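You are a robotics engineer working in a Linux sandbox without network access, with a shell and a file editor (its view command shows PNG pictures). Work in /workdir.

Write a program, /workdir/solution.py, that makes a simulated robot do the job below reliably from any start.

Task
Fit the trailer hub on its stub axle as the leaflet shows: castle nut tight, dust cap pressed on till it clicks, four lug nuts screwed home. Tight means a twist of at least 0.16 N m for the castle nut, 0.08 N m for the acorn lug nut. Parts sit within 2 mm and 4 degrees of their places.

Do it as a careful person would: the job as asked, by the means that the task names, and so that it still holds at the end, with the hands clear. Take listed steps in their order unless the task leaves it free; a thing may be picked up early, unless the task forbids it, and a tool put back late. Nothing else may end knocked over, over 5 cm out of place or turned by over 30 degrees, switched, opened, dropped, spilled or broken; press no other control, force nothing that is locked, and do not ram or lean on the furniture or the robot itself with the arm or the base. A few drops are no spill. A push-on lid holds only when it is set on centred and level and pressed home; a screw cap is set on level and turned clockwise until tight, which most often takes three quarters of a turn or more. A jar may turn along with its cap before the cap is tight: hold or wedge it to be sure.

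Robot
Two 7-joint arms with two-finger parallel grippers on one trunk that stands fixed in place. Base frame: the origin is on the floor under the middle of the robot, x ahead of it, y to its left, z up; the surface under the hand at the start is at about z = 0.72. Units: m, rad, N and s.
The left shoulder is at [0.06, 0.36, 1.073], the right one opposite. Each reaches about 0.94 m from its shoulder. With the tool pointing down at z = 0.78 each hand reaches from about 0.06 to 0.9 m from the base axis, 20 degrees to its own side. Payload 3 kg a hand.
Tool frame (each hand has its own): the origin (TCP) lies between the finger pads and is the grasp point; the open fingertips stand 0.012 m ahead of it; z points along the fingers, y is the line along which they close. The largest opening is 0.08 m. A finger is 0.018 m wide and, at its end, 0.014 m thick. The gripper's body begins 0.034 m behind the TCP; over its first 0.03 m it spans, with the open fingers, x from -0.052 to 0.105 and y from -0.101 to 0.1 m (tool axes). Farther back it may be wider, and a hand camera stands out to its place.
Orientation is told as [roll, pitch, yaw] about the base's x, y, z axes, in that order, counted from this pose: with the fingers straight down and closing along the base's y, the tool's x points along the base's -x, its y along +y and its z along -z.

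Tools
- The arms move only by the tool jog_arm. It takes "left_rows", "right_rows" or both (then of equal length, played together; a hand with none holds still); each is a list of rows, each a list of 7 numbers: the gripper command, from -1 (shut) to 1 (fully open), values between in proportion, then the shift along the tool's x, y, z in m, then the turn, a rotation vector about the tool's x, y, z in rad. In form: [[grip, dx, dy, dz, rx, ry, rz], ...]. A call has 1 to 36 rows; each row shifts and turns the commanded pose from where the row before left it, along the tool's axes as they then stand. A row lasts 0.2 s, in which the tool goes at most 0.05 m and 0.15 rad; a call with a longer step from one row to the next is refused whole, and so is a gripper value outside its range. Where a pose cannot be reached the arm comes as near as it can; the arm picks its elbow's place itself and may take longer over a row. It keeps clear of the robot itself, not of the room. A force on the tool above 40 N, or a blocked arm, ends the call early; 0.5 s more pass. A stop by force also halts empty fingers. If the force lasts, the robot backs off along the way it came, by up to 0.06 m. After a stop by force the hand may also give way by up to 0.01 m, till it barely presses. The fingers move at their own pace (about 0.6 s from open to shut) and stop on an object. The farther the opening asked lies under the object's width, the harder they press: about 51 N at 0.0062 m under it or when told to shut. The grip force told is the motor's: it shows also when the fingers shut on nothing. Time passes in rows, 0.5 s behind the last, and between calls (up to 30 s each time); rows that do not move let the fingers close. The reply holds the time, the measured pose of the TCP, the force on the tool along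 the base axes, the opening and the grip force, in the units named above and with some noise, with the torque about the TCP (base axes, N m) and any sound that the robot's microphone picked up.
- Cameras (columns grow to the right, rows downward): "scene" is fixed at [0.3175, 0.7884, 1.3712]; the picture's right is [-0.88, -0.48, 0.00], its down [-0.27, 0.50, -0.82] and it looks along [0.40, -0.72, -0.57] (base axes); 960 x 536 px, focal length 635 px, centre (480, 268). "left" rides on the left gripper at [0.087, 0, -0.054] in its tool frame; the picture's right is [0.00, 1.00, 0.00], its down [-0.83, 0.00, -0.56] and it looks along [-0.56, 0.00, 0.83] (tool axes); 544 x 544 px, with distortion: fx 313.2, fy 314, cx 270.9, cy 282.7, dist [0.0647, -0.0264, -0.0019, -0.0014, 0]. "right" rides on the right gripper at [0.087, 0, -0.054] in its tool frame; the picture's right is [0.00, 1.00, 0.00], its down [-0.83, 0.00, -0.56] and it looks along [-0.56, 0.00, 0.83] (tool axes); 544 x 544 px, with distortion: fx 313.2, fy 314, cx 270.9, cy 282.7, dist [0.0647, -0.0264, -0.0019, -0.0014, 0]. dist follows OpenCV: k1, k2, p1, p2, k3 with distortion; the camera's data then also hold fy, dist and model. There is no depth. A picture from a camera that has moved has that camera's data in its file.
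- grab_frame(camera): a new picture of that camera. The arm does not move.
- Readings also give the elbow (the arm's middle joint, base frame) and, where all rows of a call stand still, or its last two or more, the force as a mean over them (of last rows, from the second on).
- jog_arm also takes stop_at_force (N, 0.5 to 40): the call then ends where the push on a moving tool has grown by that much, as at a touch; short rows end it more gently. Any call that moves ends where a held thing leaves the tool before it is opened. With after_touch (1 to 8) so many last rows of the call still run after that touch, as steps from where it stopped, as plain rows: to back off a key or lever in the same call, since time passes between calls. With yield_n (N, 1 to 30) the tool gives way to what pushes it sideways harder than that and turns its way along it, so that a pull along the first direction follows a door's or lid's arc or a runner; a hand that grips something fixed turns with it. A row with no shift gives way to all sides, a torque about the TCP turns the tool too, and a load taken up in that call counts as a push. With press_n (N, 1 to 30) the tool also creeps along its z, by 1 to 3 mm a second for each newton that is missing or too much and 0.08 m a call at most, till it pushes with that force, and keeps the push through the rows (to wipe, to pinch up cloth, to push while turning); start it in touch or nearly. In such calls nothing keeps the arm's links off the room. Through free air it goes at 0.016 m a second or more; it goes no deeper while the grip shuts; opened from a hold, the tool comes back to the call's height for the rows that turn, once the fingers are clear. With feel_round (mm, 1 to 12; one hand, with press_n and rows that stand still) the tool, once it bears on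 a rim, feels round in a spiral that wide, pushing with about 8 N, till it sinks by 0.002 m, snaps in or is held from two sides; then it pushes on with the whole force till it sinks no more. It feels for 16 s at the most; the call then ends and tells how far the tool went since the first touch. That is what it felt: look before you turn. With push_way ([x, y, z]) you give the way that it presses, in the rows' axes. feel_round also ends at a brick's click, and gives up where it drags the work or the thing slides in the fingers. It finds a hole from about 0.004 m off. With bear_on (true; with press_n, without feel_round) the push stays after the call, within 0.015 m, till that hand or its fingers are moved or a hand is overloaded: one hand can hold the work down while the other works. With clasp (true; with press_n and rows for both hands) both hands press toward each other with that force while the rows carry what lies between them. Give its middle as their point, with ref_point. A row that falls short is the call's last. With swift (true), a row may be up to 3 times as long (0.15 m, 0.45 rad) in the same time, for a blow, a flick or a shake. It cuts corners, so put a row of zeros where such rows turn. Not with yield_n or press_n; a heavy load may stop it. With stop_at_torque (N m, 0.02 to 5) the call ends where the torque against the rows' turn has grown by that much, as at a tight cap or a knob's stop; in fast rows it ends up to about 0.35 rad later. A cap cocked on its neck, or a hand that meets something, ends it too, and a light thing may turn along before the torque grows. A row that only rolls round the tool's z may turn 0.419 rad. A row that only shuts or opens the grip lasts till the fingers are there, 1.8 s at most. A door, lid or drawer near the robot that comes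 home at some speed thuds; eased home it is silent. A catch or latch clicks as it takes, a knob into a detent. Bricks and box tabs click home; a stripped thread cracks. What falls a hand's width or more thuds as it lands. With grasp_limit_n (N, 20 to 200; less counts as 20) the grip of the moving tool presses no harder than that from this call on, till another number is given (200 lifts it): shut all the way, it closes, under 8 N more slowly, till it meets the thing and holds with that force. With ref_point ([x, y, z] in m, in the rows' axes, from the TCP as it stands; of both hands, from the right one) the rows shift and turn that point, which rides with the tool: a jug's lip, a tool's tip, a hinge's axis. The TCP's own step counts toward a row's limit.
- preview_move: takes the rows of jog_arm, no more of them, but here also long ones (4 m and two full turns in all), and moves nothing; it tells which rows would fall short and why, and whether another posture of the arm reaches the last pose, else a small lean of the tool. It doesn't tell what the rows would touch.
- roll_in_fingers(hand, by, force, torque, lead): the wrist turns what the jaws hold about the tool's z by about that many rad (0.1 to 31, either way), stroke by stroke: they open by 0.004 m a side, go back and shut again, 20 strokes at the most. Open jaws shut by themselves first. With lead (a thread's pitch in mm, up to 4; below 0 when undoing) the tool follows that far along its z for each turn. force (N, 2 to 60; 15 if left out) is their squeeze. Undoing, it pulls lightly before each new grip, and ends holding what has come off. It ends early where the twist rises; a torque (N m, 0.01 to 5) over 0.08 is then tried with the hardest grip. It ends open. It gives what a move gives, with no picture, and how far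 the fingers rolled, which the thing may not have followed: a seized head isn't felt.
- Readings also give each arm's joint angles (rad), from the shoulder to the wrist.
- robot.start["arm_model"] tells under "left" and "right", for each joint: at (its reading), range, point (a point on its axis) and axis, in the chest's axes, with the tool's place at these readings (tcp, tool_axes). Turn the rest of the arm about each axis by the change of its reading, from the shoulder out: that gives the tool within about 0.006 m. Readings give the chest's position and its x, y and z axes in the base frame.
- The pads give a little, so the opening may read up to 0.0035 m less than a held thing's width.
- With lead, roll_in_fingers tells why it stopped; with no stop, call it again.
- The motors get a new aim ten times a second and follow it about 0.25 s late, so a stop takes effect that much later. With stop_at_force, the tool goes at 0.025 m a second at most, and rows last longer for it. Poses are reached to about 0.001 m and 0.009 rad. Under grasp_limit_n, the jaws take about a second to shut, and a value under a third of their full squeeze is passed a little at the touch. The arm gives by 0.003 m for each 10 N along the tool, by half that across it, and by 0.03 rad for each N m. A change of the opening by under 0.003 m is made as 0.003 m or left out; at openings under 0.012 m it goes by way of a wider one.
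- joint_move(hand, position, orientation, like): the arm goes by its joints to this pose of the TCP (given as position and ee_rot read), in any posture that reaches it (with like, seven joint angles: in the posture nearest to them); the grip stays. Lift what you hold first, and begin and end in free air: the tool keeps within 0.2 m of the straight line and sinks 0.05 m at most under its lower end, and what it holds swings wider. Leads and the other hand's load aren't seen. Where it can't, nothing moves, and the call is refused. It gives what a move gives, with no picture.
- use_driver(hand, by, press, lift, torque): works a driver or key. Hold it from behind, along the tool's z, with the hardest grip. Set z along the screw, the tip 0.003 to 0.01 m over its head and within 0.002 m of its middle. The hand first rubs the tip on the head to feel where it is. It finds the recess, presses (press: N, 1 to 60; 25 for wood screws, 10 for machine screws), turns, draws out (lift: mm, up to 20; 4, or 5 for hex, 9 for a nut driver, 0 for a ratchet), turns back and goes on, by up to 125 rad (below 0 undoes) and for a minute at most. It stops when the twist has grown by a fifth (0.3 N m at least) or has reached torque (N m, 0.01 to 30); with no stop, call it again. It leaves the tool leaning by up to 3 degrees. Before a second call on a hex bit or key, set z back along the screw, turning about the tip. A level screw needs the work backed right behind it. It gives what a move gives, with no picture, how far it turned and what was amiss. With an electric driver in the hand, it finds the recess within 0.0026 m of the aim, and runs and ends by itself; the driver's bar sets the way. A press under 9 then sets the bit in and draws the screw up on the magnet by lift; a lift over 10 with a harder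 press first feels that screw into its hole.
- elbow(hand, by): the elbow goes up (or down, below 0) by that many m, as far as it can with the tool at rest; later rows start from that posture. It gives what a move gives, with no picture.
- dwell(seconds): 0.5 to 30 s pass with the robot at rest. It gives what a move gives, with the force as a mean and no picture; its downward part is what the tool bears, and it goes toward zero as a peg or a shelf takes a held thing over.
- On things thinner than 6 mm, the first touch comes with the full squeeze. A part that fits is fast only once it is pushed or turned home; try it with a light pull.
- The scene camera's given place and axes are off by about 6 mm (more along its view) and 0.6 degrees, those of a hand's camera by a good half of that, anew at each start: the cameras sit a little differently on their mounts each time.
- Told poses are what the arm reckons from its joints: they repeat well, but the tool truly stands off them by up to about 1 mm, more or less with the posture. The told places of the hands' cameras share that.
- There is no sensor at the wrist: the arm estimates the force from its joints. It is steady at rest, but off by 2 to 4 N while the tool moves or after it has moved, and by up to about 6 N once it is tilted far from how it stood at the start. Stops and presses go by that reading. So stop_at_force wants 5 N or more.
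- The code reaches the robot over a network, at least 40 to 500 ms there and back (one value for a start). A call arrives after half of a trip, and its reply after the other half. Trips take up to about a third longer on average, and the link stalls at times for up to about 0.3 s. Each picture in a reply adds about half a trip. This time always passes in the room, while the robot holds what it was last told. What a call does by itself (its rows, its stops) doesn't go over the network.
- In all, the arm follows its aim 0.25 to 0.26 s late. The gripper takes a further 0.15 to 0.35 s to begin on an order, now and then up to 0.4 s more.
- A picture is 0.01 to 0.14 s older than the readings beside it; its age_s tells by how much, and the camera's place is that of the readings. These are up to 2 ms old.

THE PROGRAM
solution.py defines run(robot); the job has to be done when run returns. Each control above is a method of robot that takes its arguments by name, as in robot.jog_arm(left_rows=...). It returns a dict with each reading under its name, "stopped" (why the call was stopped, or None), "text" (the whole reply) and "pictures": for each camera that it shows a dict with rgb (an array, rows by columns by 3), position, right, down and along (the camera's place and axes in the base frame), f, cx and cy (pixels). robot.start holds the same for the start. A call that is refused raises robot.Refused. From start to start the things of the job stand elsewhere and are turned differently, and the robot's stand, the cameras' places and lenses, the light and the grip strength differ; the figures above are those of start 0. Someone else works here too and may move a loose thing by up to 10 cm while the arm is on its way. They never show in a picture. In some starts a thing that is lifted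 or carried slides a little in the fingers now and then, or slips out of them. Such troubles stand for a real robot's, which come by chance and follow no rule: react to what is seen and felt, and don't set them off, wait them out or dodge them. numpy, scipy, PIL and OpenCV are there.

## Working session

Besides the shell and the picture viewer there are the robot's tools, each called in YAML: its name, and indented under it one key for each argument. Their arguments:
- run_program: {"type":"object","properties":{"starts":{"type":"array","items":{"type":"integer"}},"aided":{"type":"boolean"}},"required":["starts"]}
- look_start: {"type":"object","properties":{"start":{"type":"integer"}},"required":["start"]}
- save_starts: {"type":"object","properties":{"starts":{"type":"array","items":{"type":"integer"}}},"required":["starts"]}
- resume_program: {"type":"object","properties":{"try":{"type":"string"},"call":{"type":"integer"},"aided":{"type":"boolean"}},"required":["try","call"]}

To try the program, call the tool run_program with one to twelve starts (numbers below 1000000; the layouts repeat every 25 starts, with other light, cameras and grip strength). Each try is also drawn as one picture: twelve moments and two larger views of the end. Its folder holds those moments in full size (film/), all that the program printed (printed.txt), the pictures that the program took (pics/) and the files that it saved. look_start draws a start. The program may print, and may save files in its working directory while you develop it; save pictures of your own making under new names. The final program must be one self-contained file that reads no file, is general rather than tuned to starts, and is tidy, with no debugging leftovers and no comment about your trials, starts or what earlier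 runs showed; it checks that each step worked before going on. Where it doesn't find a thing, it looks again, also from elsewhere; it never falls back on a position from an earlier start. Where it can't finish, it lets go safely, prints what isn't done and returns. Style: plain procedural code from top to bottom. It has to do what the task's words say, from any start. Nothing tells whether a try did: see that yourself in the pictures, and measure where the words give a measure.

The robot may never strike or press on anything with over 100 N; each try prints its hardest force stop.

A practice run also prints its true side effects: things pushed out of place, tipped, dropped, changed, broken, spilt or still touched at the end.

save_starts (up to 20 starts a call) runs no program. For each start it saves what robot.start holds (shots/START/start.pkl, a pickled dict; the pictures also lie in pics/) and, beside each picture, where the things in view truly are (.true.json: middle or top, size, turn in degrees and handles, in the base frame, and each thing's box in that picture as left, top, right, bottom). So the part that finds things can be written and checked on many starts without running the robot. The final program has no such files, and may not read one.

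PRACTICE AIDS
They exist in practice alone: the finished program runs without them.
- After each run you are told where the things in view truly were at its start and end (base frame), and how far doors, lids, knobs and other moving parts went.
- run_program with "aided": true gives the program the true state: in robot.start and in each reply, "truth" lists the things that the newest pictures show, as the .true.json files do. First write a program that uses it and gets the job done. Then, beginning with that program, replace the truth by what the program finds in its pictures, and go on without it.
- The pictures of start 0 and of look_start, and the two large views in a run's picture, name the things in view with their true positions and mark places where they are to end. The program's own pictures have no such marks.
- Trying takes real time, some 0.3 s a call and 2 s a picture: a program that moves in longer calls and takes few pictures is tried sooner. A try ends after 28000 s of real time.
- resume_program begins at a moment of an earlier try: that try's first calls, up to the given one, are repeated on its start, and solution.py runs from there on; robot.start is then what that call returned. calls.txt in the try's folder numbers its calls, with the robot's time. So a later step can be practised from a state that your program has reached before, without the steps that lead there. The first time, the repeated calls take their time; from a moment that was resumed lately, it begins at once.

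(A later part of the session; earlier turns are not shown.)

View /workdir/runs/051_start413/film.png

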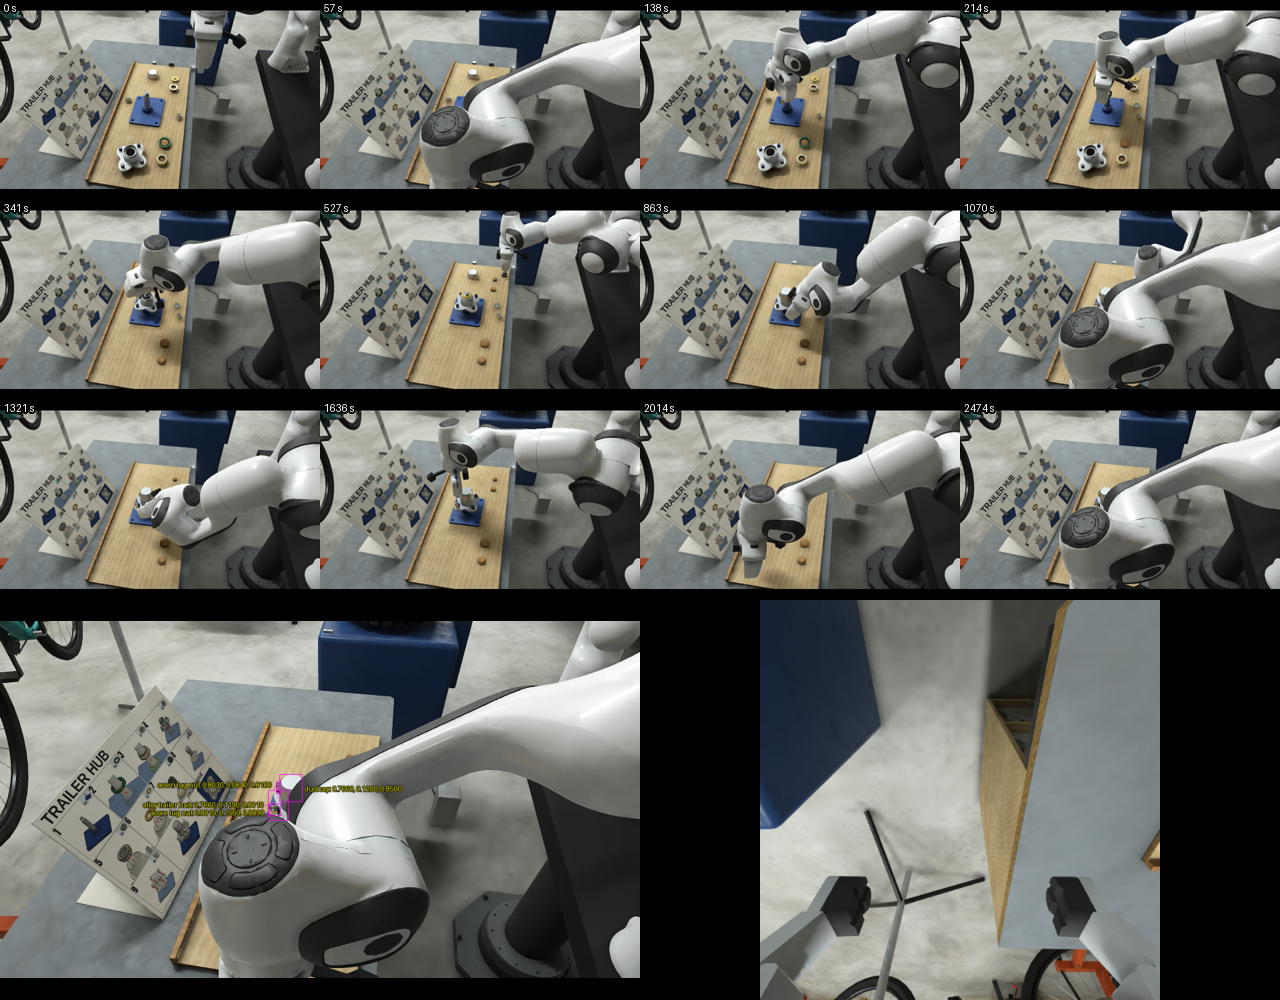

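View /workdir/runs/051_start417/film.png

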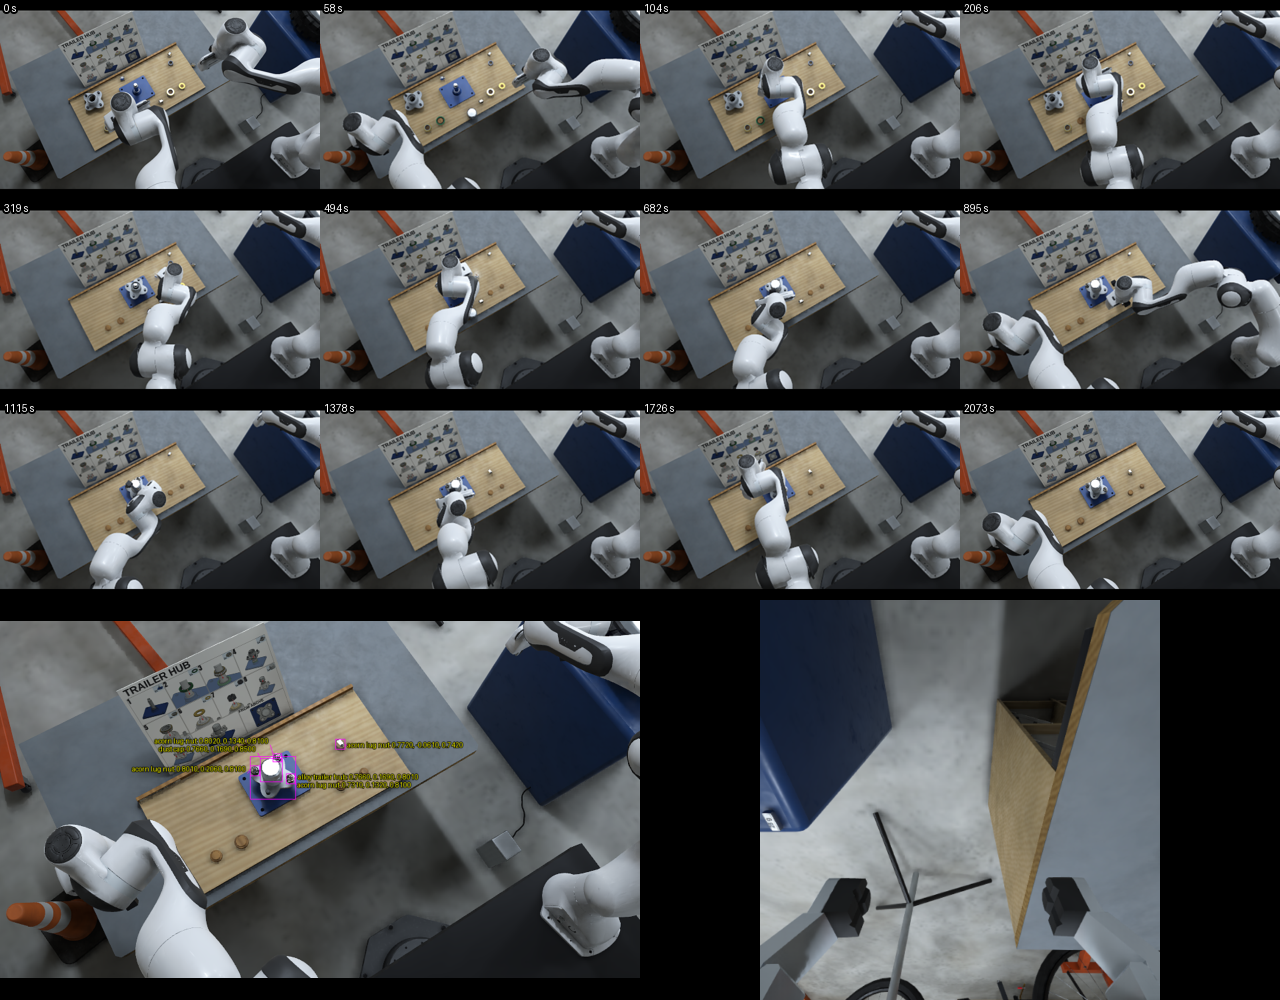

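```bash
cd /workdir && cat src/a_head.py src/b_motion.py src/c_plan.py
```

```text
"""Fit the trailer hub on its stub axle, in the order of the leaflet.

All places are in the board's frame: its origin is the point of the board's top under the axle, its
axes are those of the robot's base. A pose is a pair of a place and a matrix of axes.
"""
from types import SimpleNamespace

import cv2
import numpy as np
from scipy.ndimage import maximum_filter1d
from scipy.optimize import least_squares
from scipy.spatial import ConvexHull
from scipy.spatial.transform import Rotation

MM = 0.001
DEG = np.pi / 180
UP = np.array([0.0, 0.0, 1.0])
CHANCE = np.random.default_rng(0)

# The robot.
TOOL_DOWN = np.diag([-1.0, 1.0, -1.0])
SHOULDER = {"left": np.array([0.06, 0.36, 1.073]), "right": np.array([0.06, -0.36, 1.073])}
PARKING = {"left": np.array([0.68, 0.59, 0.98]), "right": np.array([0.68, -0.59, 0.98])}
PLAIN_POSTURE = [0, 0.45, 0, 1.8, 0, 1.0, 0]
YAW_MIDDLE = {"left": -45 * DEG, "right": 45 * DEG}
UPPER_ARM, FOREARM, WRIST_OFFSET, HAND_LENGTH = 0.3266, 0.3928, 0.088, 0.207
CAMERA_PLACE = np.array([87, 0, -54]) * MM
CAMERA_AXIS = np.array([-0.5631, 0.0, 0.8264])
FINGERTIP = 12.2 * MM
FULL_OPENING = 80 * MM

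# The fixture.
BOARD_HEIGHT = 0.732
PLATE_HOLES = np.array([[x, y, 10] for x in (-55, 55) for y in (-70, 70)]) * MM
PEGS = {kind: np.array([-105, y, 8]) * MM
        for kind, y in (("seal", 165), ("inner bearing", 245), ("outer bearing", -165), ("washer", -245))}
# Upright solids in mm: middle x and y, half length and width, radius of the corners, top.
FIXTURE = np.array([[0, 0, 2000, 2000, 0, -12],      # table
                    [-10, 0, 170, 365, 0, 0],        # board
                    [152.5, 0, 7.5, 365, 0, 16],     # rail
                    [0, 0, 70, 85, 0, 10],           # axle plate
                    [0, 0, 0, 0, 22, 36],            # shoulder of the axle
                    [0, 0, 0, 0, 12.5, 126],         # spindle
                    [-105, 165, 0, 0, 21, 13], [-105, 245, 0, 0, 18, 16],
                    [-105, -165, 0, 0, 18, 16], [-105, -245, 0, 0, 15, 13]]) * MM
# The leaflet leans back behind the board.
LEAFLET = SimpleNamespace(foot=0.18, lean=0.35, half_width=0.3, top=0.26)
# The room that may be taken up by any loose part, by the small ones, and by the finished hub at any angle.
ANY_PART = np.array([[0, 0, 200, 420, 0, 80]]) * MM
LITTER = np.array([[0, 0, 2000, 2000, 0, 22]]) * MM
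FINISHED_HUB = np.array([[0, 0, 0, 0, 66, 93], [0, 0, 0, 0, 31, 135]]) * MM

# The parts. In mm: the width between the fingers, the least and most height of the grip over the middle, how far
# aside of the pads the middle may be, and its height once fitted. Then the steps in degrees at which the fingers meet
# it squarely, the grip's force, and the share of its outline that has to show in pictures.
PARTS = {kind: SimpleNamespace(width=width * MM, low=low * MM, high=high * MM, aside=aside * MM, seat=seat * MM,
                               step=step, force=force, share=share)
         for kind, width, low, high, aside, seat, step, force, share in (
             ("seal", 50, 3, 10.5, 8, 33, 15, 30, 0.22),
             ("inner bearing", 45, 0, 7.5, 7, 43.5, 15, 45, 0.22),
             ("hub", 58, 27, 30, 15, 69, 90, 70, 0.2),
             ("outer bearing", 45, 10, 13, 7, 103, 15, 30, 0.22),
             ("washer", 38, 8.3, 11.5, 8, 111.5, 15, 20, 0.22),
             ("castle nut", 30, 6, 12, 11, 121, 60, 40, 0.15),
             ("dust cap", 57, 5, 12.5, 9, 118, 15, 20, 0.2),
             ("lug nut", 21, 2.5, 10, 7.5, 77.5, 90, 40, 0.15))}


# ---------------------------------------------------------------- poses and motion

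def turn(vector):
    return Rotation.from_rotvec(vector).as_matrix()


def unit(vector):
    return vector / np.maximum(np.linalg.norm(vector, axis=-1, keepdims=True), 1e-12)


def heading(angle):
    return np.array([np.cos(angle), np.sin(angle), 0.0])


def wrapped(angle, period=2 * np.pi):
    return (angle + period / 2) % period - period / 2


def attitude(yaw, pitch=0.0):
    """Axes of the tool. A positive pitch lowers the camera and points the fingers along the yaw."""
    angles = np.stack(np.broadcast_arrays(yaw, np.negative(pitch)), -1)
    return Rotation.from_euler("ZY", angles).as_matrix() @ TOOL_DOWN


def yaw_middle(arm, place):
    out = place - arm.shoulder
    return YAW_MIDDLE[arm.name] + np.arctan2(out[..., 1], out[..., 0])


def lean_and_yaw(arm, place, axes):
    """Split tool axes into a lean from the vertical and a yaw that lies in the wrist's range."""
    hinge = np.cross(-UP, axes[..., 2])
    lean = unit(hinge) * np.arccos(np.clip(-axes[..., 2:, 2], -1, 1))
    level = turn(-lean) @ axes @ TOOL_DOWN
    middle = yaw_middle(arm, place)
    return lean, middle + wrapped(np.arctan2(level[..., 1, 0], level[..., 0, 0]) - middle)


def route(arm, start, goal, step=40 * MM, angle=0.14):
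    """Poses on the straight way from one pose to another, one for each row."""
    lean0, yaw0 = lean_and_yaw(arm, *start)
    lean1, yaw1 = lean_and_yaw(arm, *goal)
    swing = np.linalg.norm(lean1 - lean0) + abs(yaw1 - yaw0)
    count = max(1, int(np.ceil(max(np.linalg.norm(goal[0] - start[0]) / step, swing / angle))))
    shares = np.arange(1, count + 1)[:, None] / count
    axes = turn(lean0 + (lean1 - lean0) * shares) @ attitude(yaw0 + (yaw1 - yaw0) * shares[:, 0])
    return list(zip(start[0] + (goal[0] - start[0]) * shares, axes))


def take_reading(arm, reply):
    arm.place = np.array(reply[arm.name + "_position"]) - arm.origin
    arm.axes = Rotation.from_euler("xyz", reply[arm.name + "_ee_rot"]).as_matrix() @ TOOL_DOWN
    arm.force = np.array(reply[arm.name + "_force"])
    arm.width = reply[arm.name + "_width"]
    arm.text = reply["text"]
    arm.stopped = reply["stopped"] or ""
    arm.heard += arm.text.partition("heard:")[2].partition("\n")[0]


def make_arm(robot, name):
    arm = SimpleNamespace(robot=robot, name=name, opening=FULL_OPENING, held=None, heard="", mount=np.zeros(6),
                          origin=BOARD_HEIGHT * UP, shoulder=SHOULDER[name] - BOARD_HEIGHT * UP)
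    take_reading(arm, robot.start)
    arm.aim = (arm.place, arm.axes)
    return arm


def set_origin(arm, origin):
    """Tell the arm where the board's frame lies by its own reckoning."""
    change = origin - arm.origin
    arm.origin, arm.shoulder, arm.place = origin, arm.shoulder - change, arm.place - change
    arm.aim = (arm.aim[0] - change, arm.aim[1])


def rows_along(pose, poses, openings):
    """Rows that lead from a pose through others, and where they end. The robot takes four decimals."""
    rows = []
    for (place, axes), opening in zip(poses, openings):
        offset = (pose[1].T @ (place - pose[0])).round(4)
        swing = Rotation.from_matrix(pose[1].T @ axes).as_rotvec().round(4)
        rows.append([float(np.clip(2 * opening / FULL_OPENING - 1, -1, 1)), *offset.tolist(), *swing.tolist()])
        pose = (pose[0] + pose[1] @ offset, pose[1] @ turn(swing))
    return rows, pose


def follow(arm, poses, openings=None, **options):
    """Run the tool through the poses. True when it got to the last one."""
    lead_in = route(arm, arm.aim, poses[0], angle=0.145)[:-1]
    poses, openings = lead_in + poses, [arm.opening] * len(lead_in) + (openings or [arm.opening] * len(poses))
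    for first in range(0, len(poses), 36):
        batch = poses[first:first + 36]
        rows, end = rows_along(arm.aim, batch, openings[first:first + 36])
        take_reading(arm, arm.robot.jog_arm(**{arm.name + "_rows": rows}, **options))
        arm.opening = openings[first + len(batch) - 1]
        if "on the row's line" in arm.stopped:
            way = unit(batch[-1][0] - arm.aim[0])
            arm.aim = (arm.aim[0] + way * (way @ (arm.place - arm.aim[0])), arm.aim[1])
            return False
        if arm.stopped or "out of reach" in arm.text:
            arm.aim = (arm.place, arm.axes)
            return False
        arm.aim = end
    return True


def true_up(arm, share):
    """Take a share of the arm's error of pose into account, so that the next move makes up for it."""
    place, axes = arm.aim
    swing = Rotation.from_matrix(arm.axes @ axes.T).as_rotvec()
    arm.aim = (place + share * (arm.place - place), turn(share * swing) @ axes)


def can_follow(arm, poses):
    """Ask the robot whether the arm gets through the poses, without moving it."""
    poses = poses[::-max(2, len(poses) // 30 + 1)][::-1]
    rows, _ = rows_along(arm.aim, poses, [arm.opening] * len(poses))
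    try:
        reply = arm.robot.preview_move(**{arm.name + "_rows": rows})
    except arm.robot.Refused:
        return False
    return "would fall short" not in reply["text"]


def move(arm, place, axes=None, step=40 * MM, angle=0.14, **options):
    goal = (np.array(place, float), arm.aim[1] if axes is None else axes)
    return follow(arm, route(arm, arm.aim, goal, step, angle), **options)


def shift(arm, offset, **options):
    return move(arm, arm.aim[0] + offset, **options)


def set_fingers(arm, opening, **options):
    return follow(arm, [arm.aim], [opening], **options)


# ---------------------------------------------------------------- reach and room

def strain(arm, places, axes):
    """How awkward tool poses are for the arm: 0 when easy, infinite beyond its reach or its wrist's range."""
    pointing = axes[..., 2]
    out = places - HAND_LENGTH * pointing - arm.shoulder
    wrist = out - WRIST_OFFSET * unit(out - np.sum(out * pointing, -1, keepdims=True) * pointing)
    distance = np.linalg.norm(wrist, axis=-1)
    spare = UPPER_ARM + FOREARM - distance
    corner = np.arccos(np.clip((distance ** 2 + FOREARM ** 2 - UPPER_ARM ** 2) / (2 * distance * FOREARM), -1, 1))
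    slope = (np.arcsin(wrist[..., 2] / distance) - corner - 12 * DEG)[..., None]
    forearm = unit(wrist * [1, 1, 0]) * np.cos(slope) + UP * np.sin(slope)
    bend = np.arccos(np.clip(np.sum(forearm * pointing, -1), -1, 1))
    twist = np.abs(lean_and_yaw(arm, places, axes)[1] - yaw_middle(arm, places))
    cost = (np.maximum(0, 1 - spare / (30 * MM)) + np.maximum(0, 1 - bend / (25 * DEG))
            + np.maximum(0, twist / (30 * DEG) - 4))
    return np.where((spare > 5 * MM) & (twist < 152 * DEG), cost, np.inf)


def block(x, y, z, spacing):
    """Points on the surface of a block that is given by its spans in mm."""
    ticks = [np.linspace(low, high, int((high - low) / spacing) + 2) for low, high in (x, y, z)]
    grid = np.stack(np.meshgrid(*ticks), -1).reshape(-1, 3)
    return grid[((grid == grid.min(0)) | (grid == grid.max(0))).any(1)] * MM


FINGER_BLOCKS = [block((-9, 9), (0, 14), (-7, 12.2), 7), block((-10, 10), (8, 20), (-15, -8), 13),
                 block((-10.5, 10.5), (11, 26), (-34, -21), 16)]
HAND_POINTS = np.concatenate([block((-20, 20), (-101, 101), (-50, -34), 17),       # palm
                              block((-32, 32), (-101, 101), (-95, -60), 21),
                              block((-55, -40), (-18, 18), (-70, -45), 26),        # plug
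                              block((72, 108), (-18, 18), (-80, -45), 19),         # camera
                              [(45 * heading(angle * DEG) - back * UP) * MM                    # wrist
                               for angle in range(0, 360, 30) for back in range(110, 250, 26)]])


def finger_points(opening):
    """Points of both fingers, for one opening or for many."""
    finger = np.concatenate(FINGER_BLOCKS) + np.multiply.outer(opening, [[0, 0.5, 0]])
    return np.concatenate([finger, finger * [1, -1, 1]], -2)


def placed(points, places, axes):
    """Points of a thing's own frame, for one pose of it or for many."""
    return places[..., None, :] + points @ np.swapaxes(axes, -1, -2)


def beside(x, y, solid):
    """The level distance from an upright solid; negative within its outline."""
    out_x, out_y = np.abs(x - solid[0]) - solid[2], np.abs(y - solid[1]) - solid[3]
    return np.hypot(np.maximum(out_x, 0), np.maximum(out_y, 0)) + np.minimum(np.maximum(out_x, out_y), 0) - solid[4]


def clearance(points, solids):
    """How far the nearest of the points keeps from the solids and the leaflet; negative inside them."""
    x, y, z = np.moveaxis(points, -1, 0)
    least = np.max([LEAFLET.foot + LEAFLET.lean * z - x, np.abs(y) - LEAFLET.half_width, z - LEAFLET.top], 0)
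    for solid in solids:
        out, over = beside(x, y, solid), z - solid[5]
        gap = np.hypot(np.maximum(out, 0), np.maximum(over, 0)) + np.minimum(np.maximum(out, over), 0)
        least = np.minimum(least, gap)
    return least.min(-1)


def lift_needed(points, solids, margin):
    """How far the points have to rise to keep a margin from the solids and the leaflet."""
    x, y, z = np.moveaxis(points, -1, 0)
    floor = np.minimum((x + margin - LEAFLET.foot) / LEAFLET.lean, LEAFLET.top + margin)
    floor *= np.abs(y) < LEAFLET.half_width + margin
    for solid in solids:
        floor = np.maximum(floor, (beside(x, y, solid) < margin) * (solid[5] + margin))
    return (floor - z).max(-1)


def solids_of(job, without=None):
    """Everything that a hand has to keep clear of."""
    return np.concatenate([FIXTURE, job.unknown] + [thing.solids for thing in job.loose + job.fitted
                                                    if thing is not without])


def route_through(arm, stops, step):
    legs = [(start, goal) for start, goal in zip(stops, stops[1:])
            if np.abs(goal[0] - start[0]).max() + np.abs(goal[1] - start[1]).max() > 1e-5]
    return [pose for leg in legs for pose in route(arm, *leg, step)] or stops[-1:]


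def ways_to(arm, solids, goal, margin=12 * MM):
    """Free ways to a pose, the best first. A part is carried as low as the things around allow."""
    start, body = arm.aim, np.concatenate([HAND_POINTS, finger_points(max(arm.width, arm.opening))])
    drawn_in = (start[0] + goal[0]) / 2 - [80 * MM, 0, 0]
    direct = route(arm, start, goal)
    vias, step, level = [[], [(drawn_in, direct[len(direct) // 2][1])]], 40 * MM, max(start[0][2], goal[0][2])
    if arm.held:
        body = np.concatenate([body, placed(SHAPES[arm.held.kind].shell, *arm.held.pose)])
        vias += [[(start[0], goal[1])], [(drawn_in, goal[1])]]
        step, level = 30 * MM, min(start[0][2], goal[0][2])
    ways = []
    for via in vias:
        places, axes = map(np.array, zip(start, *route_through(arm, [start, *via, goal], 0.95 * step)))
        needed = places[:, 2] + lift_needed(placed(body, places, axes), np.concatenate([solids, LITTER]), margin)
        needed = np.maximum(maximum_filter1d(needed, 3), [start[0][2], *[level] * (len(places) - 2), goal[0][2]])
        places[:, 2] = np.minimum(np.maximum.accumulate(needed), np.maximum.accumulate(needed[::-1])[::-1])
        effort = strain(arm, places, axes)
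        cost = effort[np.argmax(np.isfinite(effort)):].sum() / 20 + places[:, 2].sum()
        if np.isfinite(cost):
            ways.append((cost, route_through(arm, [start, *zip(places, axes), goal], step)))
    return [way for _, way in sorted(ways, key=lambda pair: pair[0])]


def is_parked(arm):
    return np.linalg.norm(arm.place + arm.origin - PARKING[arm.name]) < 10 * MM


def park(job, arm):
    """Take a hand out of the way and bring its arm into the plain posture."""
    if is_parked(arm):
        return
    goal = (PARKING[arm.name] - arm.origin, attitude(0.0))
    ways = ways_to(arm, solids_of(job), goal)
    if not (ways and follow(arm, ways[0])):
        move(arm, np.append(arm.aim[0][:2], 0.3))
    try:
        take_reading(arm, arm.robot.joint_move(hand=arm.name, position=PARKING[arm.name].tolist(),
                                               orientation=[0, 0, 0], like=PLAIN_POSTURE))
        arm.aim = goal if is_parked(arm) else (arm.place, arm.axes)
    except arm.robot.Refused:
        move(arm, *goal)


def free_way(job, arm, goal, beyond=(), margin=12 * MM):
    """A way to a pose that is free, and that the arm can follow, on through the poses beyond. Or None.

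    Where the arm's posture forbids it, the arm starts afresh from its parking place.
    """
    for _ in range(2):
        ways = ways_to(arm, solids_of(job), goal, margin)
        for way in ways:
            if can_follow(arm, [*way, *beyond]):
                return way
        if not ways or is_parked(arm):
            break
        park(job, arm)
    return None


def travel(job, arm, goal, beyond=(), margin=12 * MM):
    way = free_way(job, arm, goal, beyond, margin)
    if not (way and follow(arm, way)):
        return False
    true_up(arm, 0.3)
    return True


def other_arm(job, arm):
    return job.right if arm is job.left else job.left
```

```bash
cd /workdir && cat src/i_grasp.py
```

```text
# ---------------------------------------------------------------- choosing a grasp

def is_upside_down(thing):
    return thing.pose[1][2, 2] < (-0.7 if thing.kind == "lug nut" else -0.35)


def taking_frame(thing):
    """Axes of a thing of which z points to the side that the hand comes from; x runs along a lying lug nut."""
    along = thing.pose[1][:, 2]
    if thing.kind == "lug nut" and abs(along[2]) < 0.7:
        across = unit(np.cross(UP, along))
        return np.array([along, across, np.cross(along, across)]).T
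    return thing.pose[1] @ UPSIDE_DOWN if is_upside_down(thing) else thing.pose[1]


def upright_pitch(along):
    """The tool's pitch at which a part stands upright, from the part's axis in the tool's frame."""
    return np.arctan2(-along[..., 0], -along[..., 2])


def fit_for_mounting(kind, along):
    middle = 38 * DEG if kind == "lug nut" else 0
    return (np.abs(upright_pitch(along) - middle) < 14 * DEG) & (np.abs(along[..., 1]) < np.sin(8 * DEG))


def way_out(axes):
    """The steepest direction in which open fingers leave what lies between them."""
    return unit(UP - axes[..., 2:, 1] * axes[..., 1])


def grasp_choices(job, arm, thing, mounting):
    """Tool poses at a thing with what they cost, cheapest first; the room that they need isn't checked yet."""
    kind, part, frame = thing.kind, PARTS[thing.kind], taking_frame(thing)
    low = part.low if mounting or kind == "hub" else min(part.low, 4 * MM)
    pitches = [-52, -45, -37, -30, -24, -18, -10, 0, 12, 19, 25]
    if frame[2, 2] < 0.7:
        pitches += [-105, -90, -77, -64, 38, 50, 62, 76, 90, 105]
    yaws, pitches, heights, aside, spare = (grid.ravel() for grid in np.meshgrid(
        np.arange(0, 360, 15) * DEG, np.array(pitches) * DEG, np.arange(low, part.high + 0.1 * MM, 1.5 * MM),
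        np.array([0] if mounting else [0, -3, 3, -6, 6]) * MM, np.array([16, 9, 5]) * MM))
    askew = wrapped(yaws, part.step * DEG)
    # A flat ring is reached by the lower corners of leaning fingers.
    corner = (9 * MM * np.abs(np.sin(pitches)) + FINGERTIP * (np.cos(pitches) - 1)) * (kind in ("seal", "washer"))
    axes = frame @ attitude(yaws, pitches)
    out = way_out(axes) if frame[2, 2] > 0.7 else frame[:, 2]
    offsets = (heights + corner)[:, None] * out + aside[:, None] * np.cross(out, axes[..., 1])
    places, along = thing.pose[0] + offsets, thing.pose[1][:, 2] @ axes
    usable = (np.abs(askew) < 31 * DEG) & (axes[:, 2, 2] < -0.4)
    overhang = part.aside + 20 * MM * (1 - frame[2, 2]) * (kind == "hub")
    usable &= np.abs(np.sum(offsets * axes[..., 0], 1)) < overhang
    if mounting:
        usable &= (np.abs(askew) < DEG) & fit_for_mounting(kind, along) & (kind != "seal" or frame[2, 2] > 0.99)
    cost = np.full(len(places), np.inf)
    cost[usable] = strain(arm, places[usable], axes[usable])
    if mounting and kind != "lug nut":
        pitch = upright_pitch(along[usable])
        cost[usable] += np.abs(pitch) + 0.5 * strain(arm, np.tile(0.15 * UP, (len(pitch), 1)), attitude(0.0, pitch))
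    cost += (50 * (heights - low) + 70 * np.abs(aside) + 35 * (16 * MM - spare) + 4 * askew ** 2
             + 0.4 * (1 + axes[:, 2, 2]) + np.abs(axes[:, 2, 1]) + np.abs(pitches - pitches.clip(-52 * DEG, 25 * DEG))
             + 0.05 * np.abs(lean_and_yaw(arm, places, axes)[1] - yaw_middle(arm, places)))
    # After setbacks chance has a say, so that the same grasp isn't tried over and over.
    doubt = 0.12 * min(job.setbacks, 5)
    cost += CHANCE.uniform(0, 0.02 + doubt, len(cost)) + doubt * (1 + np.cos(yaws + CHANCE.uniform(0, 2 * np.pi)))
    order = np.argsort(cost)[:np.isfinite(cost).sum()]
    squared = frame @ attitude((yaws - askew)[order] * (kind != "seal"), pitches[order])
    return cost[order], places[order], axes[order], spare[order], np.swapaxes(squared, 1, 2) @ thing.pose[1]


def grasps(job, arm, thing, mounting, count=6):
    """The best ways to take a thing, either as it has to be mounted or just to carry it."""
    cost, places, axes, spare, gripped = grasp_choices(job, arm, thing, mounting)
    solids = solids_of(job, thing)
    gaps = np.array([clearance(thing.pose[0][None] * [1, 1, 0], [solid]) for solid in solids])
    close, hull = solids[gaps < 80 * MM], placed(SHAPES[thing.kind].hull, *thing.pose)
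    found = []
    for some in np.array_split(np.arange(len(cost)), len(cost) // 150 + 1):
        if not len(some) or len(found) >= count and cost[some[0]] > found[count - 1].cost:
            break
        local = (hull - places[some, None]) @ axes[some]
        opening = np.minimum(2 * np.abs(local[..., 1]).max(1) + spare[some], 76 * MM)
        fingers = placed(finger_points(opening), places[some], axes[some])
        shut = clearance(placed(finger_points(PARTS[thing.kind].width), places[some], axes[some]), FIXTURE[:4])
        room = np.minimum(*(clearance(fingers + rise * way_out(axes[some, None]), close) for rise in (3 * MM, 15 * MM)))
        free = ((np.minimum(shut, clearance(fingers, close)) > 0.3 * MM) & (room > 1.2 * MM)
                & (local[..., 2].min(1) > -31 * MM))
        for best, width, gap in zip(some[free], opening[free], room[free]):
            hand = clearance(placed(HAND_POINTS, places[best], axes[best]), solids[gaps < 0.25])
            if hand > 3 * MM:
                tight = max(0, 1 - gap / (4 * MM)) + 0.5 * max(0, 1 - hand / (10 * MM))
                found.append(SimpleNamespace(cost=cost[best] + tight, pose=(places[best], axes[best]), opening=width,
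                                             gripped=gripped[best], light=mounting and thing.kind == "seal"))
        found.sort(key=lambda grasp: grasp.cost)
    return found[:count]


# ---------------------------------------------------------------- picking up and setting down

HOVER = 40 * MM
SEAL_SQUEEZE = 42 * MM


def in_hand(arm, pose):
    """A pose in the tool's frame, midway between the fingers."""
    return (pose[0] - arm.place) @ arm.axes * [1, 0, 1], arm.axes.T @ pose[1]


def held_pose(arm):
    return arm.place + arm.axes @ arm.held.pose[0], arm.axes @ arm.held.pose[1]


def holding_at(held, place, yaw, pitch):
    """Tool poses that bring the middle of the held part to a place."""
    axes = attitude(yaw, pitch)
    return place - axes @ held.pose[0], axes


def see_held(arm):
    """Check in a picture that the part is in the hand, and note how it has slid or swung in the fingers.

    One picture tells distance badly. So the soft seal, and any part that seems to have moved little, is taken to
    have slid straight down.
    """
    held, view, (place, axes) = arm.held, snap(arm), held_pose(arm)
    starts = [(place + arm.axes @ [x * MM, 0, z * MM], turn(arm.axes[:, 1] * swing * DEG) @ axes)
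              for x, z, swing in ((0, 0, 0), (0, 1, 0), (0, 5, 0), (5, 0, 0), (-5, 0, 0), (0, 0, 20), (0, 0, -20))]
    shape = SHAPES[held.kind]
    if held.kind == "seal":
        shape = SQUEEZED_SEAL
        starts += [(place + 2 * MM * UP, turn(arm.axes[:, 0] * roll * DEG) @ axes) for roll in (-12, 12)]
    fits = [refine(shape, pose, [view], np.array([2, 0.3, 2]) * MM, np.array([1.5, 6, 2]) * DEG, frame=arm.axes)
            for pose in starts]
    best = max(fits, key=lambda fit: fit.score)
    if best.share < 0.8 * PARTS[held.kind].share:
        return False
    good = [fit.pose for fit in fits if fit.score > 0.88 * best.score]
    moved = np.median([pose[0] for pose in good], 0) - place
    swing = np.arcsin(np.median([np.cross(axes[:, 2], pose[1][:, 2]) @ arm.axes[:, 1] for pose in good]))
    depth, rise = np.linalg.lstsq(np.array([unit(place - view.place), UP]).T, moved, rcond=None)[0]
    if abs(depth) < 5 * MM or held.kind == "seal":
        moved = rise * UP
    if np.linalg.norm(moved) > 1.5 * MM or abs(swing) > 4 * DEG:
        held.pose = in_hand(arm, (place + moved, turn(arm.axes[:, 1] * swing * (abs(swing) > 4 * DEG)) @ axes))
    return True


def still_holds(arm):
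    """Whether the part is still in the hand. In a light grip the soft seal can't be felt, so it has to be seen."""
    if arm.held.kind == "seal":
        return see_held(arm) if arm.opening else arm.width > 15 * MM
    return 0.75 * PARTS[arm.held.kind].width < arm.width < PARTS[arm.held.kind].width + 10 * MM


def carry_through(arm, poses):
    """Follow the poses with a part in the hand. False when it is lost or the arm is held up."""
    for _ in range(3):
        if follow(arm, poses):
            return arm.opening > 0 or still_holds(arm)
        if "left the tool" not in arm.stopped or not still_holds(arm):
            return False
        nearest = np.argmin([np.linalg.norm(place - arm.place) + 0.1 * np.linalg.norm(axes - arm.axes)
                             for place, axes in poses])
        poses = route(arm, arm.aim, poses[nearest]) + poses[nearest + 1:]
    return False


def let_go(arm, rise=HOVER):
    """Open the fingers a little and draw them away from the part."""
    width = max(arm.width, PARTS[arm.held.kind].width) if arm.held else arm.width
    arm.held = None
    set_fingers(arm, min(width + 9 * MM, FULL_OPENING))
    shift(arm, rise * way_out(arm.aim[1]), step=15 * MM)


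def twist_off(job, arm, seal):
    """Draw the seal, which clings to its peg, off with a twist as wide as there is room for."""
    middle, (place, axes) = seal.pose[0], arm.aim
    body = np.concatenate([HAND_POINTS, finger_points(PARTS["seal"].width)])
    for angle in (-40, 40, -20, 20, 0):
        twists = turn(np.linspace(0, angle * DEG, 7)[:, None] * UP)
        places, all_axes = middle + twists @ (place - middle) + np.linspace(0, 7 * MM, 7)[:, None] * UP, twists @ axes
        room = clearance(placed(body, places, all_axes), solids_of(job))
        if room.min() > min(room[0] - MM, 4 * MM) and strain(arm, places, all_axes).max() < 1:
            break
    for goal in ((places[-1], all_axes[-1]), (places[-1] + 33 * MM * UP, all_axes[-1])):
        if not move(arm, *goal, step=15 * MM, angle=0.1):
            move(arm, *goal, step=15 * MM, angle=0.1)
    return see_held(arm)


def pick_up(job, arm, thing, options):
    """Take a thing by the first grasp that the arm can reach. True when it hangs in the hand."""
    kind, part = thing.kind, PARTS[thing.kind]
    for grasp in options:
        (place, axes), arm.opening = grasp.pose, grasp.opening
        hover = (place + HOVER * way_out(axes), axes)
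        if travel(job, arm, hover, route(arm, hover, grasp.pose, 10 * MM)):
            break
    else:
        return False
    fit = refine(SHAPES[kind], thing.pose, [snap(arm)], 0.7 * MM, 2 * DEG, (1, 1, 1, 0, 0, 0))
    # Something may hide the thing from here, so this last look isn't allowed to hold up the job for good.
    if job.setbacks < 3 and (fit.share < 0.6 * part.share or np.linalg.norm(fit.pose[0] - thing.pose[0]) > 3 * MM):
        return False
    move(arm, place - (1.5 * MM * UP if kind == "washer" else 0), step=10 * MM, stop_at_force=7)
    if np.linalg.norm(arm.place - place) > 3 * MM:
        move(arm, hover[0], step=15 * MM)
        return False
    set_fingers(arm, SEAL_SQUEEZE if grasp.light else 0, grasp_limit_n=200 if grasp.light else part.force)
    arm.held = SimpleNamespace(kind=kind, pose=(in_hand(arm, thing.pose)[0], grasp.gripped),
                               up=taking_frame(thing)[:, 2] @ thing.pose[1])
    if kind != "seal" and not still_holds(arm):
        let_go(arm)
        return False
    job.loose = [other for other in job.loose if other is not thing]
    return twist_off(job, arm, thing) if grasp.light else carry_through(arm, route(arm, arm.aim, hover, 8 * MM))


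def turn_over(job, giver):
    """Pass a part that hangs upside down to the other hand, which takes it by its top. Gives the arm that has it."""
    taker, held, part = other_arm(job, giver), giver.held, PARTS[giver.held.kind]
    side = np.sign(taker.shoulder[1] - giver.shoulder[1])
    meeting = np.array([-0.14, -giver.origin[1], 0.24])
    axes = turn([side * np.pi / 2, 0, 0]) @ attitude(0.0, upright_pitch(-held.pose[1][:, 2]))
    way = free_way(job, giver, (meeting - axes @ held.pose[0], axes))
    if not (way and carry_through(giver, way)):
        return giver
    see_held(giver)
    place, top = held_pose(giver)[0], held_pose(giver)[1][:, 2]
    axes = turn([-side * np.pi / 2, 0, 0]) @ attitude(-side * np.pi / 2)
    grip = (place + max(part.low, 6 * MM) * top, axes)
    ready = (grip[0] - 0.15 * axes[:, 2], axes)
    taker.opening = opening = min(part.width + 20 * MM, FULL_OPENING)
    if not travel(job, taker, ready, route(taker, ready, grip)):
        return giver
    move(taker, grip[0] - 35 * MM * axes[:, 2])
    if move(taker, grip[0], step=10 * MM, stop_at_force=9):
        set_fingers(taker, 0, grasp_limit_n=part.force)
        taker.held = SimpleNamespace(kind=held.kind, pose=in_hand(taker, held_pose(giver)), up=UP)
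    leaving, staying = (giver, taker) if taker.held and still_holds(taker) else (taker, giver)
    leaving.held = None
    set_fingers(leaving, opening)
    shift(leaving, -0.1 * leaving.aim[1][:, 2], step=20 * MM)
    park(job, leaving)
    return staying


def with_stack(job):
    """The bench as it will be once the hub stands on the axle."""
    return SimpleNamespace(**{**vars(job), "unknown": np.concatenate([job.unknown, FINISHED_HUB])})


def resting_pitch(arm):
    """The tool's pitch that brings the held part as near to level on the board as the hand allows."""
    held = arm.held
    for pitch in np.linspace(1, 0, 15) * upright_pitch(held.pose[1] @ held.up):
        height = -(placed(SHAPES[held.kind].hull, *held.pose) @ attitude(0.0, pitch)[2]).min()
        if height + (HAND_POINTS @ attitude(0.0, pitch)[2]).min() > 4 * MM:
            break
    return pitch, max(height - MM, MM - (finger_points(arm.width) @ attitude(0.0, pitch)[2]).min())


def set_down(job, arm):
    """Put the held part on a free spot of the board where the left hand can take it as it has to be mounted."""
    held, shape, solids = arm.held, SHAPES[arm.held.kind], solids_of(job)
    pitch, height = resting_pitch(arm)
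    x, y, yaws = (grid.ravel() for grid in np.meshgrid(np.arange(-155, 130, 20) * MM, np.arange(-330, 340, 20) * MM,
                                                       np.arange(0, 360, 20) * DEG))
    spots = np.stack([x, y, np.full(len(x), height + attitude(0.0, pitch)[2] @ held.pose[0])], -1)
    places, axes = holding_at(held, spots, yaws, pitch)
    room = clearance(spots[:, None] * [1, 1, 0], solids[2:]) - shape.radius
    cost = (strain(arm, places, axes) + 2 * np.linalg.norm(places - arm.place, axis=1)
            + 2 * np.maximum(0, 1 - room / (35 * MM))
            + 0.1 * np.abs(lean_and_yaw(arm, places, axes)[1] - lean_and_yaw(arm, *arm.aim)[1]))
    if held.kind == "lug nut":
        domes = axes @ held.pose[1][:, 2]
        again = attitude(np.arctan2(domes[:, 1], domes[:, 0]), -45 * DEG)
    else:
        again = attitude(yaw_middle(job.left, spots))
    cost += 2 * strain(job.left, spots, again)
    cost[(room < 10 * MM) | (x - 0.8 * shape.radius < -180 * MM) | (np.abs(y) + shape.radius > 360 * MM)] = np.inf
    for best in np.argsort(cost)[:min(np.isfinite(cost).sum(), 150)]:
        goal, thing = (places[best], axes[best]), make_thing(held.kind, (spots[best], axes[best] @ held.pose[1]))
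        if clearance(placed(HAND_POINTS, *goal), solids) < 2.5 * MM:
            continue
        level = taking_frame(thing)[2, 2] > 0.995 and not is_upside_down(thing)
        if not grasps(with_stack(job), job.left, thing, level, 1):
            continue
        hover = (goal[0] + 25 * MM * UP, goal[1])
        way = free_way(job, arm, hover, route(arm, hover, goal, 10 * MM))
        if way:
            if not carry_through(arm, way):
                return False
            move(arm, goal[0], step=2.5 * MM, stop_at_force=6)
            job.loose.append(thing)
            let_go(arm)
            return True
    return False


def empty_hand(job, arm):
    """Put down what the hand still holds. Gives the place round which the part has to be sought, if there is one."""
    if arm.held is None or still_holds(arm) and set_down(job, arm):
        return None
    if still_holds(arm):
        move(arm, arm.aim[0] * [1, 1, 0], step=2.5 * MM, stop_at_force=6)
    place = arm.place
    let_go(arm)
    return place


def recover(job, arm):
    """After a step that went wrong: put the part down, or look for it where it fell."""
    job.setbacks += 1
    held, place = arm.held, empty_hand(job, arm)
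    if place is not None:
        print(f"The {held.kind} has left the hand; looking for it.")
        job.empty = []
        search(job, place)


def best_plan(job, things, mounting):
    """The easiest way to take one of the things. Moving it first counts as dearer than taking it for mounting."""
    ways = [(job.left, False, 1.2), (job.right, False, 1.2)] + [(job.left, True, 0)] * mounting
    plans = [SimpleNamespace(cost=options[0].cost + penalty, thing=thing, arm=arm, mounting=direct, options=options)
             for thing in things for arm, direct, penalty in ways
             for options in [grasps(job, arm, thing, direct)] if options]
    none = SimpleNamespace(cost=np.inf, thing=things[0], arm=nearer_arm(job, things[0].pose[0]), options=[])
    return min(plans, key=lambda plan: plan.cost, default=none)


def carry_out(job, plan):
    """Go one step on with a plan: look at its thing, or take it. True when the thing is held for mounting."""
    arm, thing = plan.arm, plan.thing
    if thing.looked is not arm:
        if not inspect(job, arm, thing):
            search(job, thing.pose[0])
        return False
    park(job, other_arm(job, arm))
    if pick_up(job, arm, thing, plan.options):
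        if is_upside_down(thing):
            arm = turn_over(job, arm)
        if plan.mounting or set_down(job, arm):
            return plan.mounting
    thing.looked = None
    recover(job, arm)
    return False


def fetch(job, kind):
    """Get a part into the left hand, held as it has to be mounted. What lies awkwardly or in the way is moved."""
    searches = 0
    for _ in range(24):
        things = [thing for thing in job.loose if thing.kind == kind]
        if not things and searches == 4:
            break
        if not things:
            search(job)
            searches += 1
            job.setbacks += 1
            continue
        plan = best_plan(job, things, True)
        neighbours = [thing for thing in job.loose
                      if thing.kind != kind and np.linalg.norm(thing.pose[0] - plan.thing.pose[0]) < 90 * MM]
        if plan.thing.looked and not plan.options and neighbours:
            plan = best_plan(job, neighbours, False)
        if carry_out(job, plan):
            return True
    return False


def clear_behind_axle(job):
    """Bring those parts to the front that would be hard to take once the hub stands in the way."""
    for _ in range(12):
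        plans = [best_plan(job, [thing], False) for thing in job.loose
                 if thing.kind in ("castle nut", "dust cap", "lug nut")]
        plans = [plan for plan in plans if plan.options
                 and best_plan(with_stack(job), [plan.thing], True).cost > min(plan.cost + 0.6, 3)]
        if not plans:
            return
        carry_out(job, min(plans, key=lambda plan: plan.cost))
```

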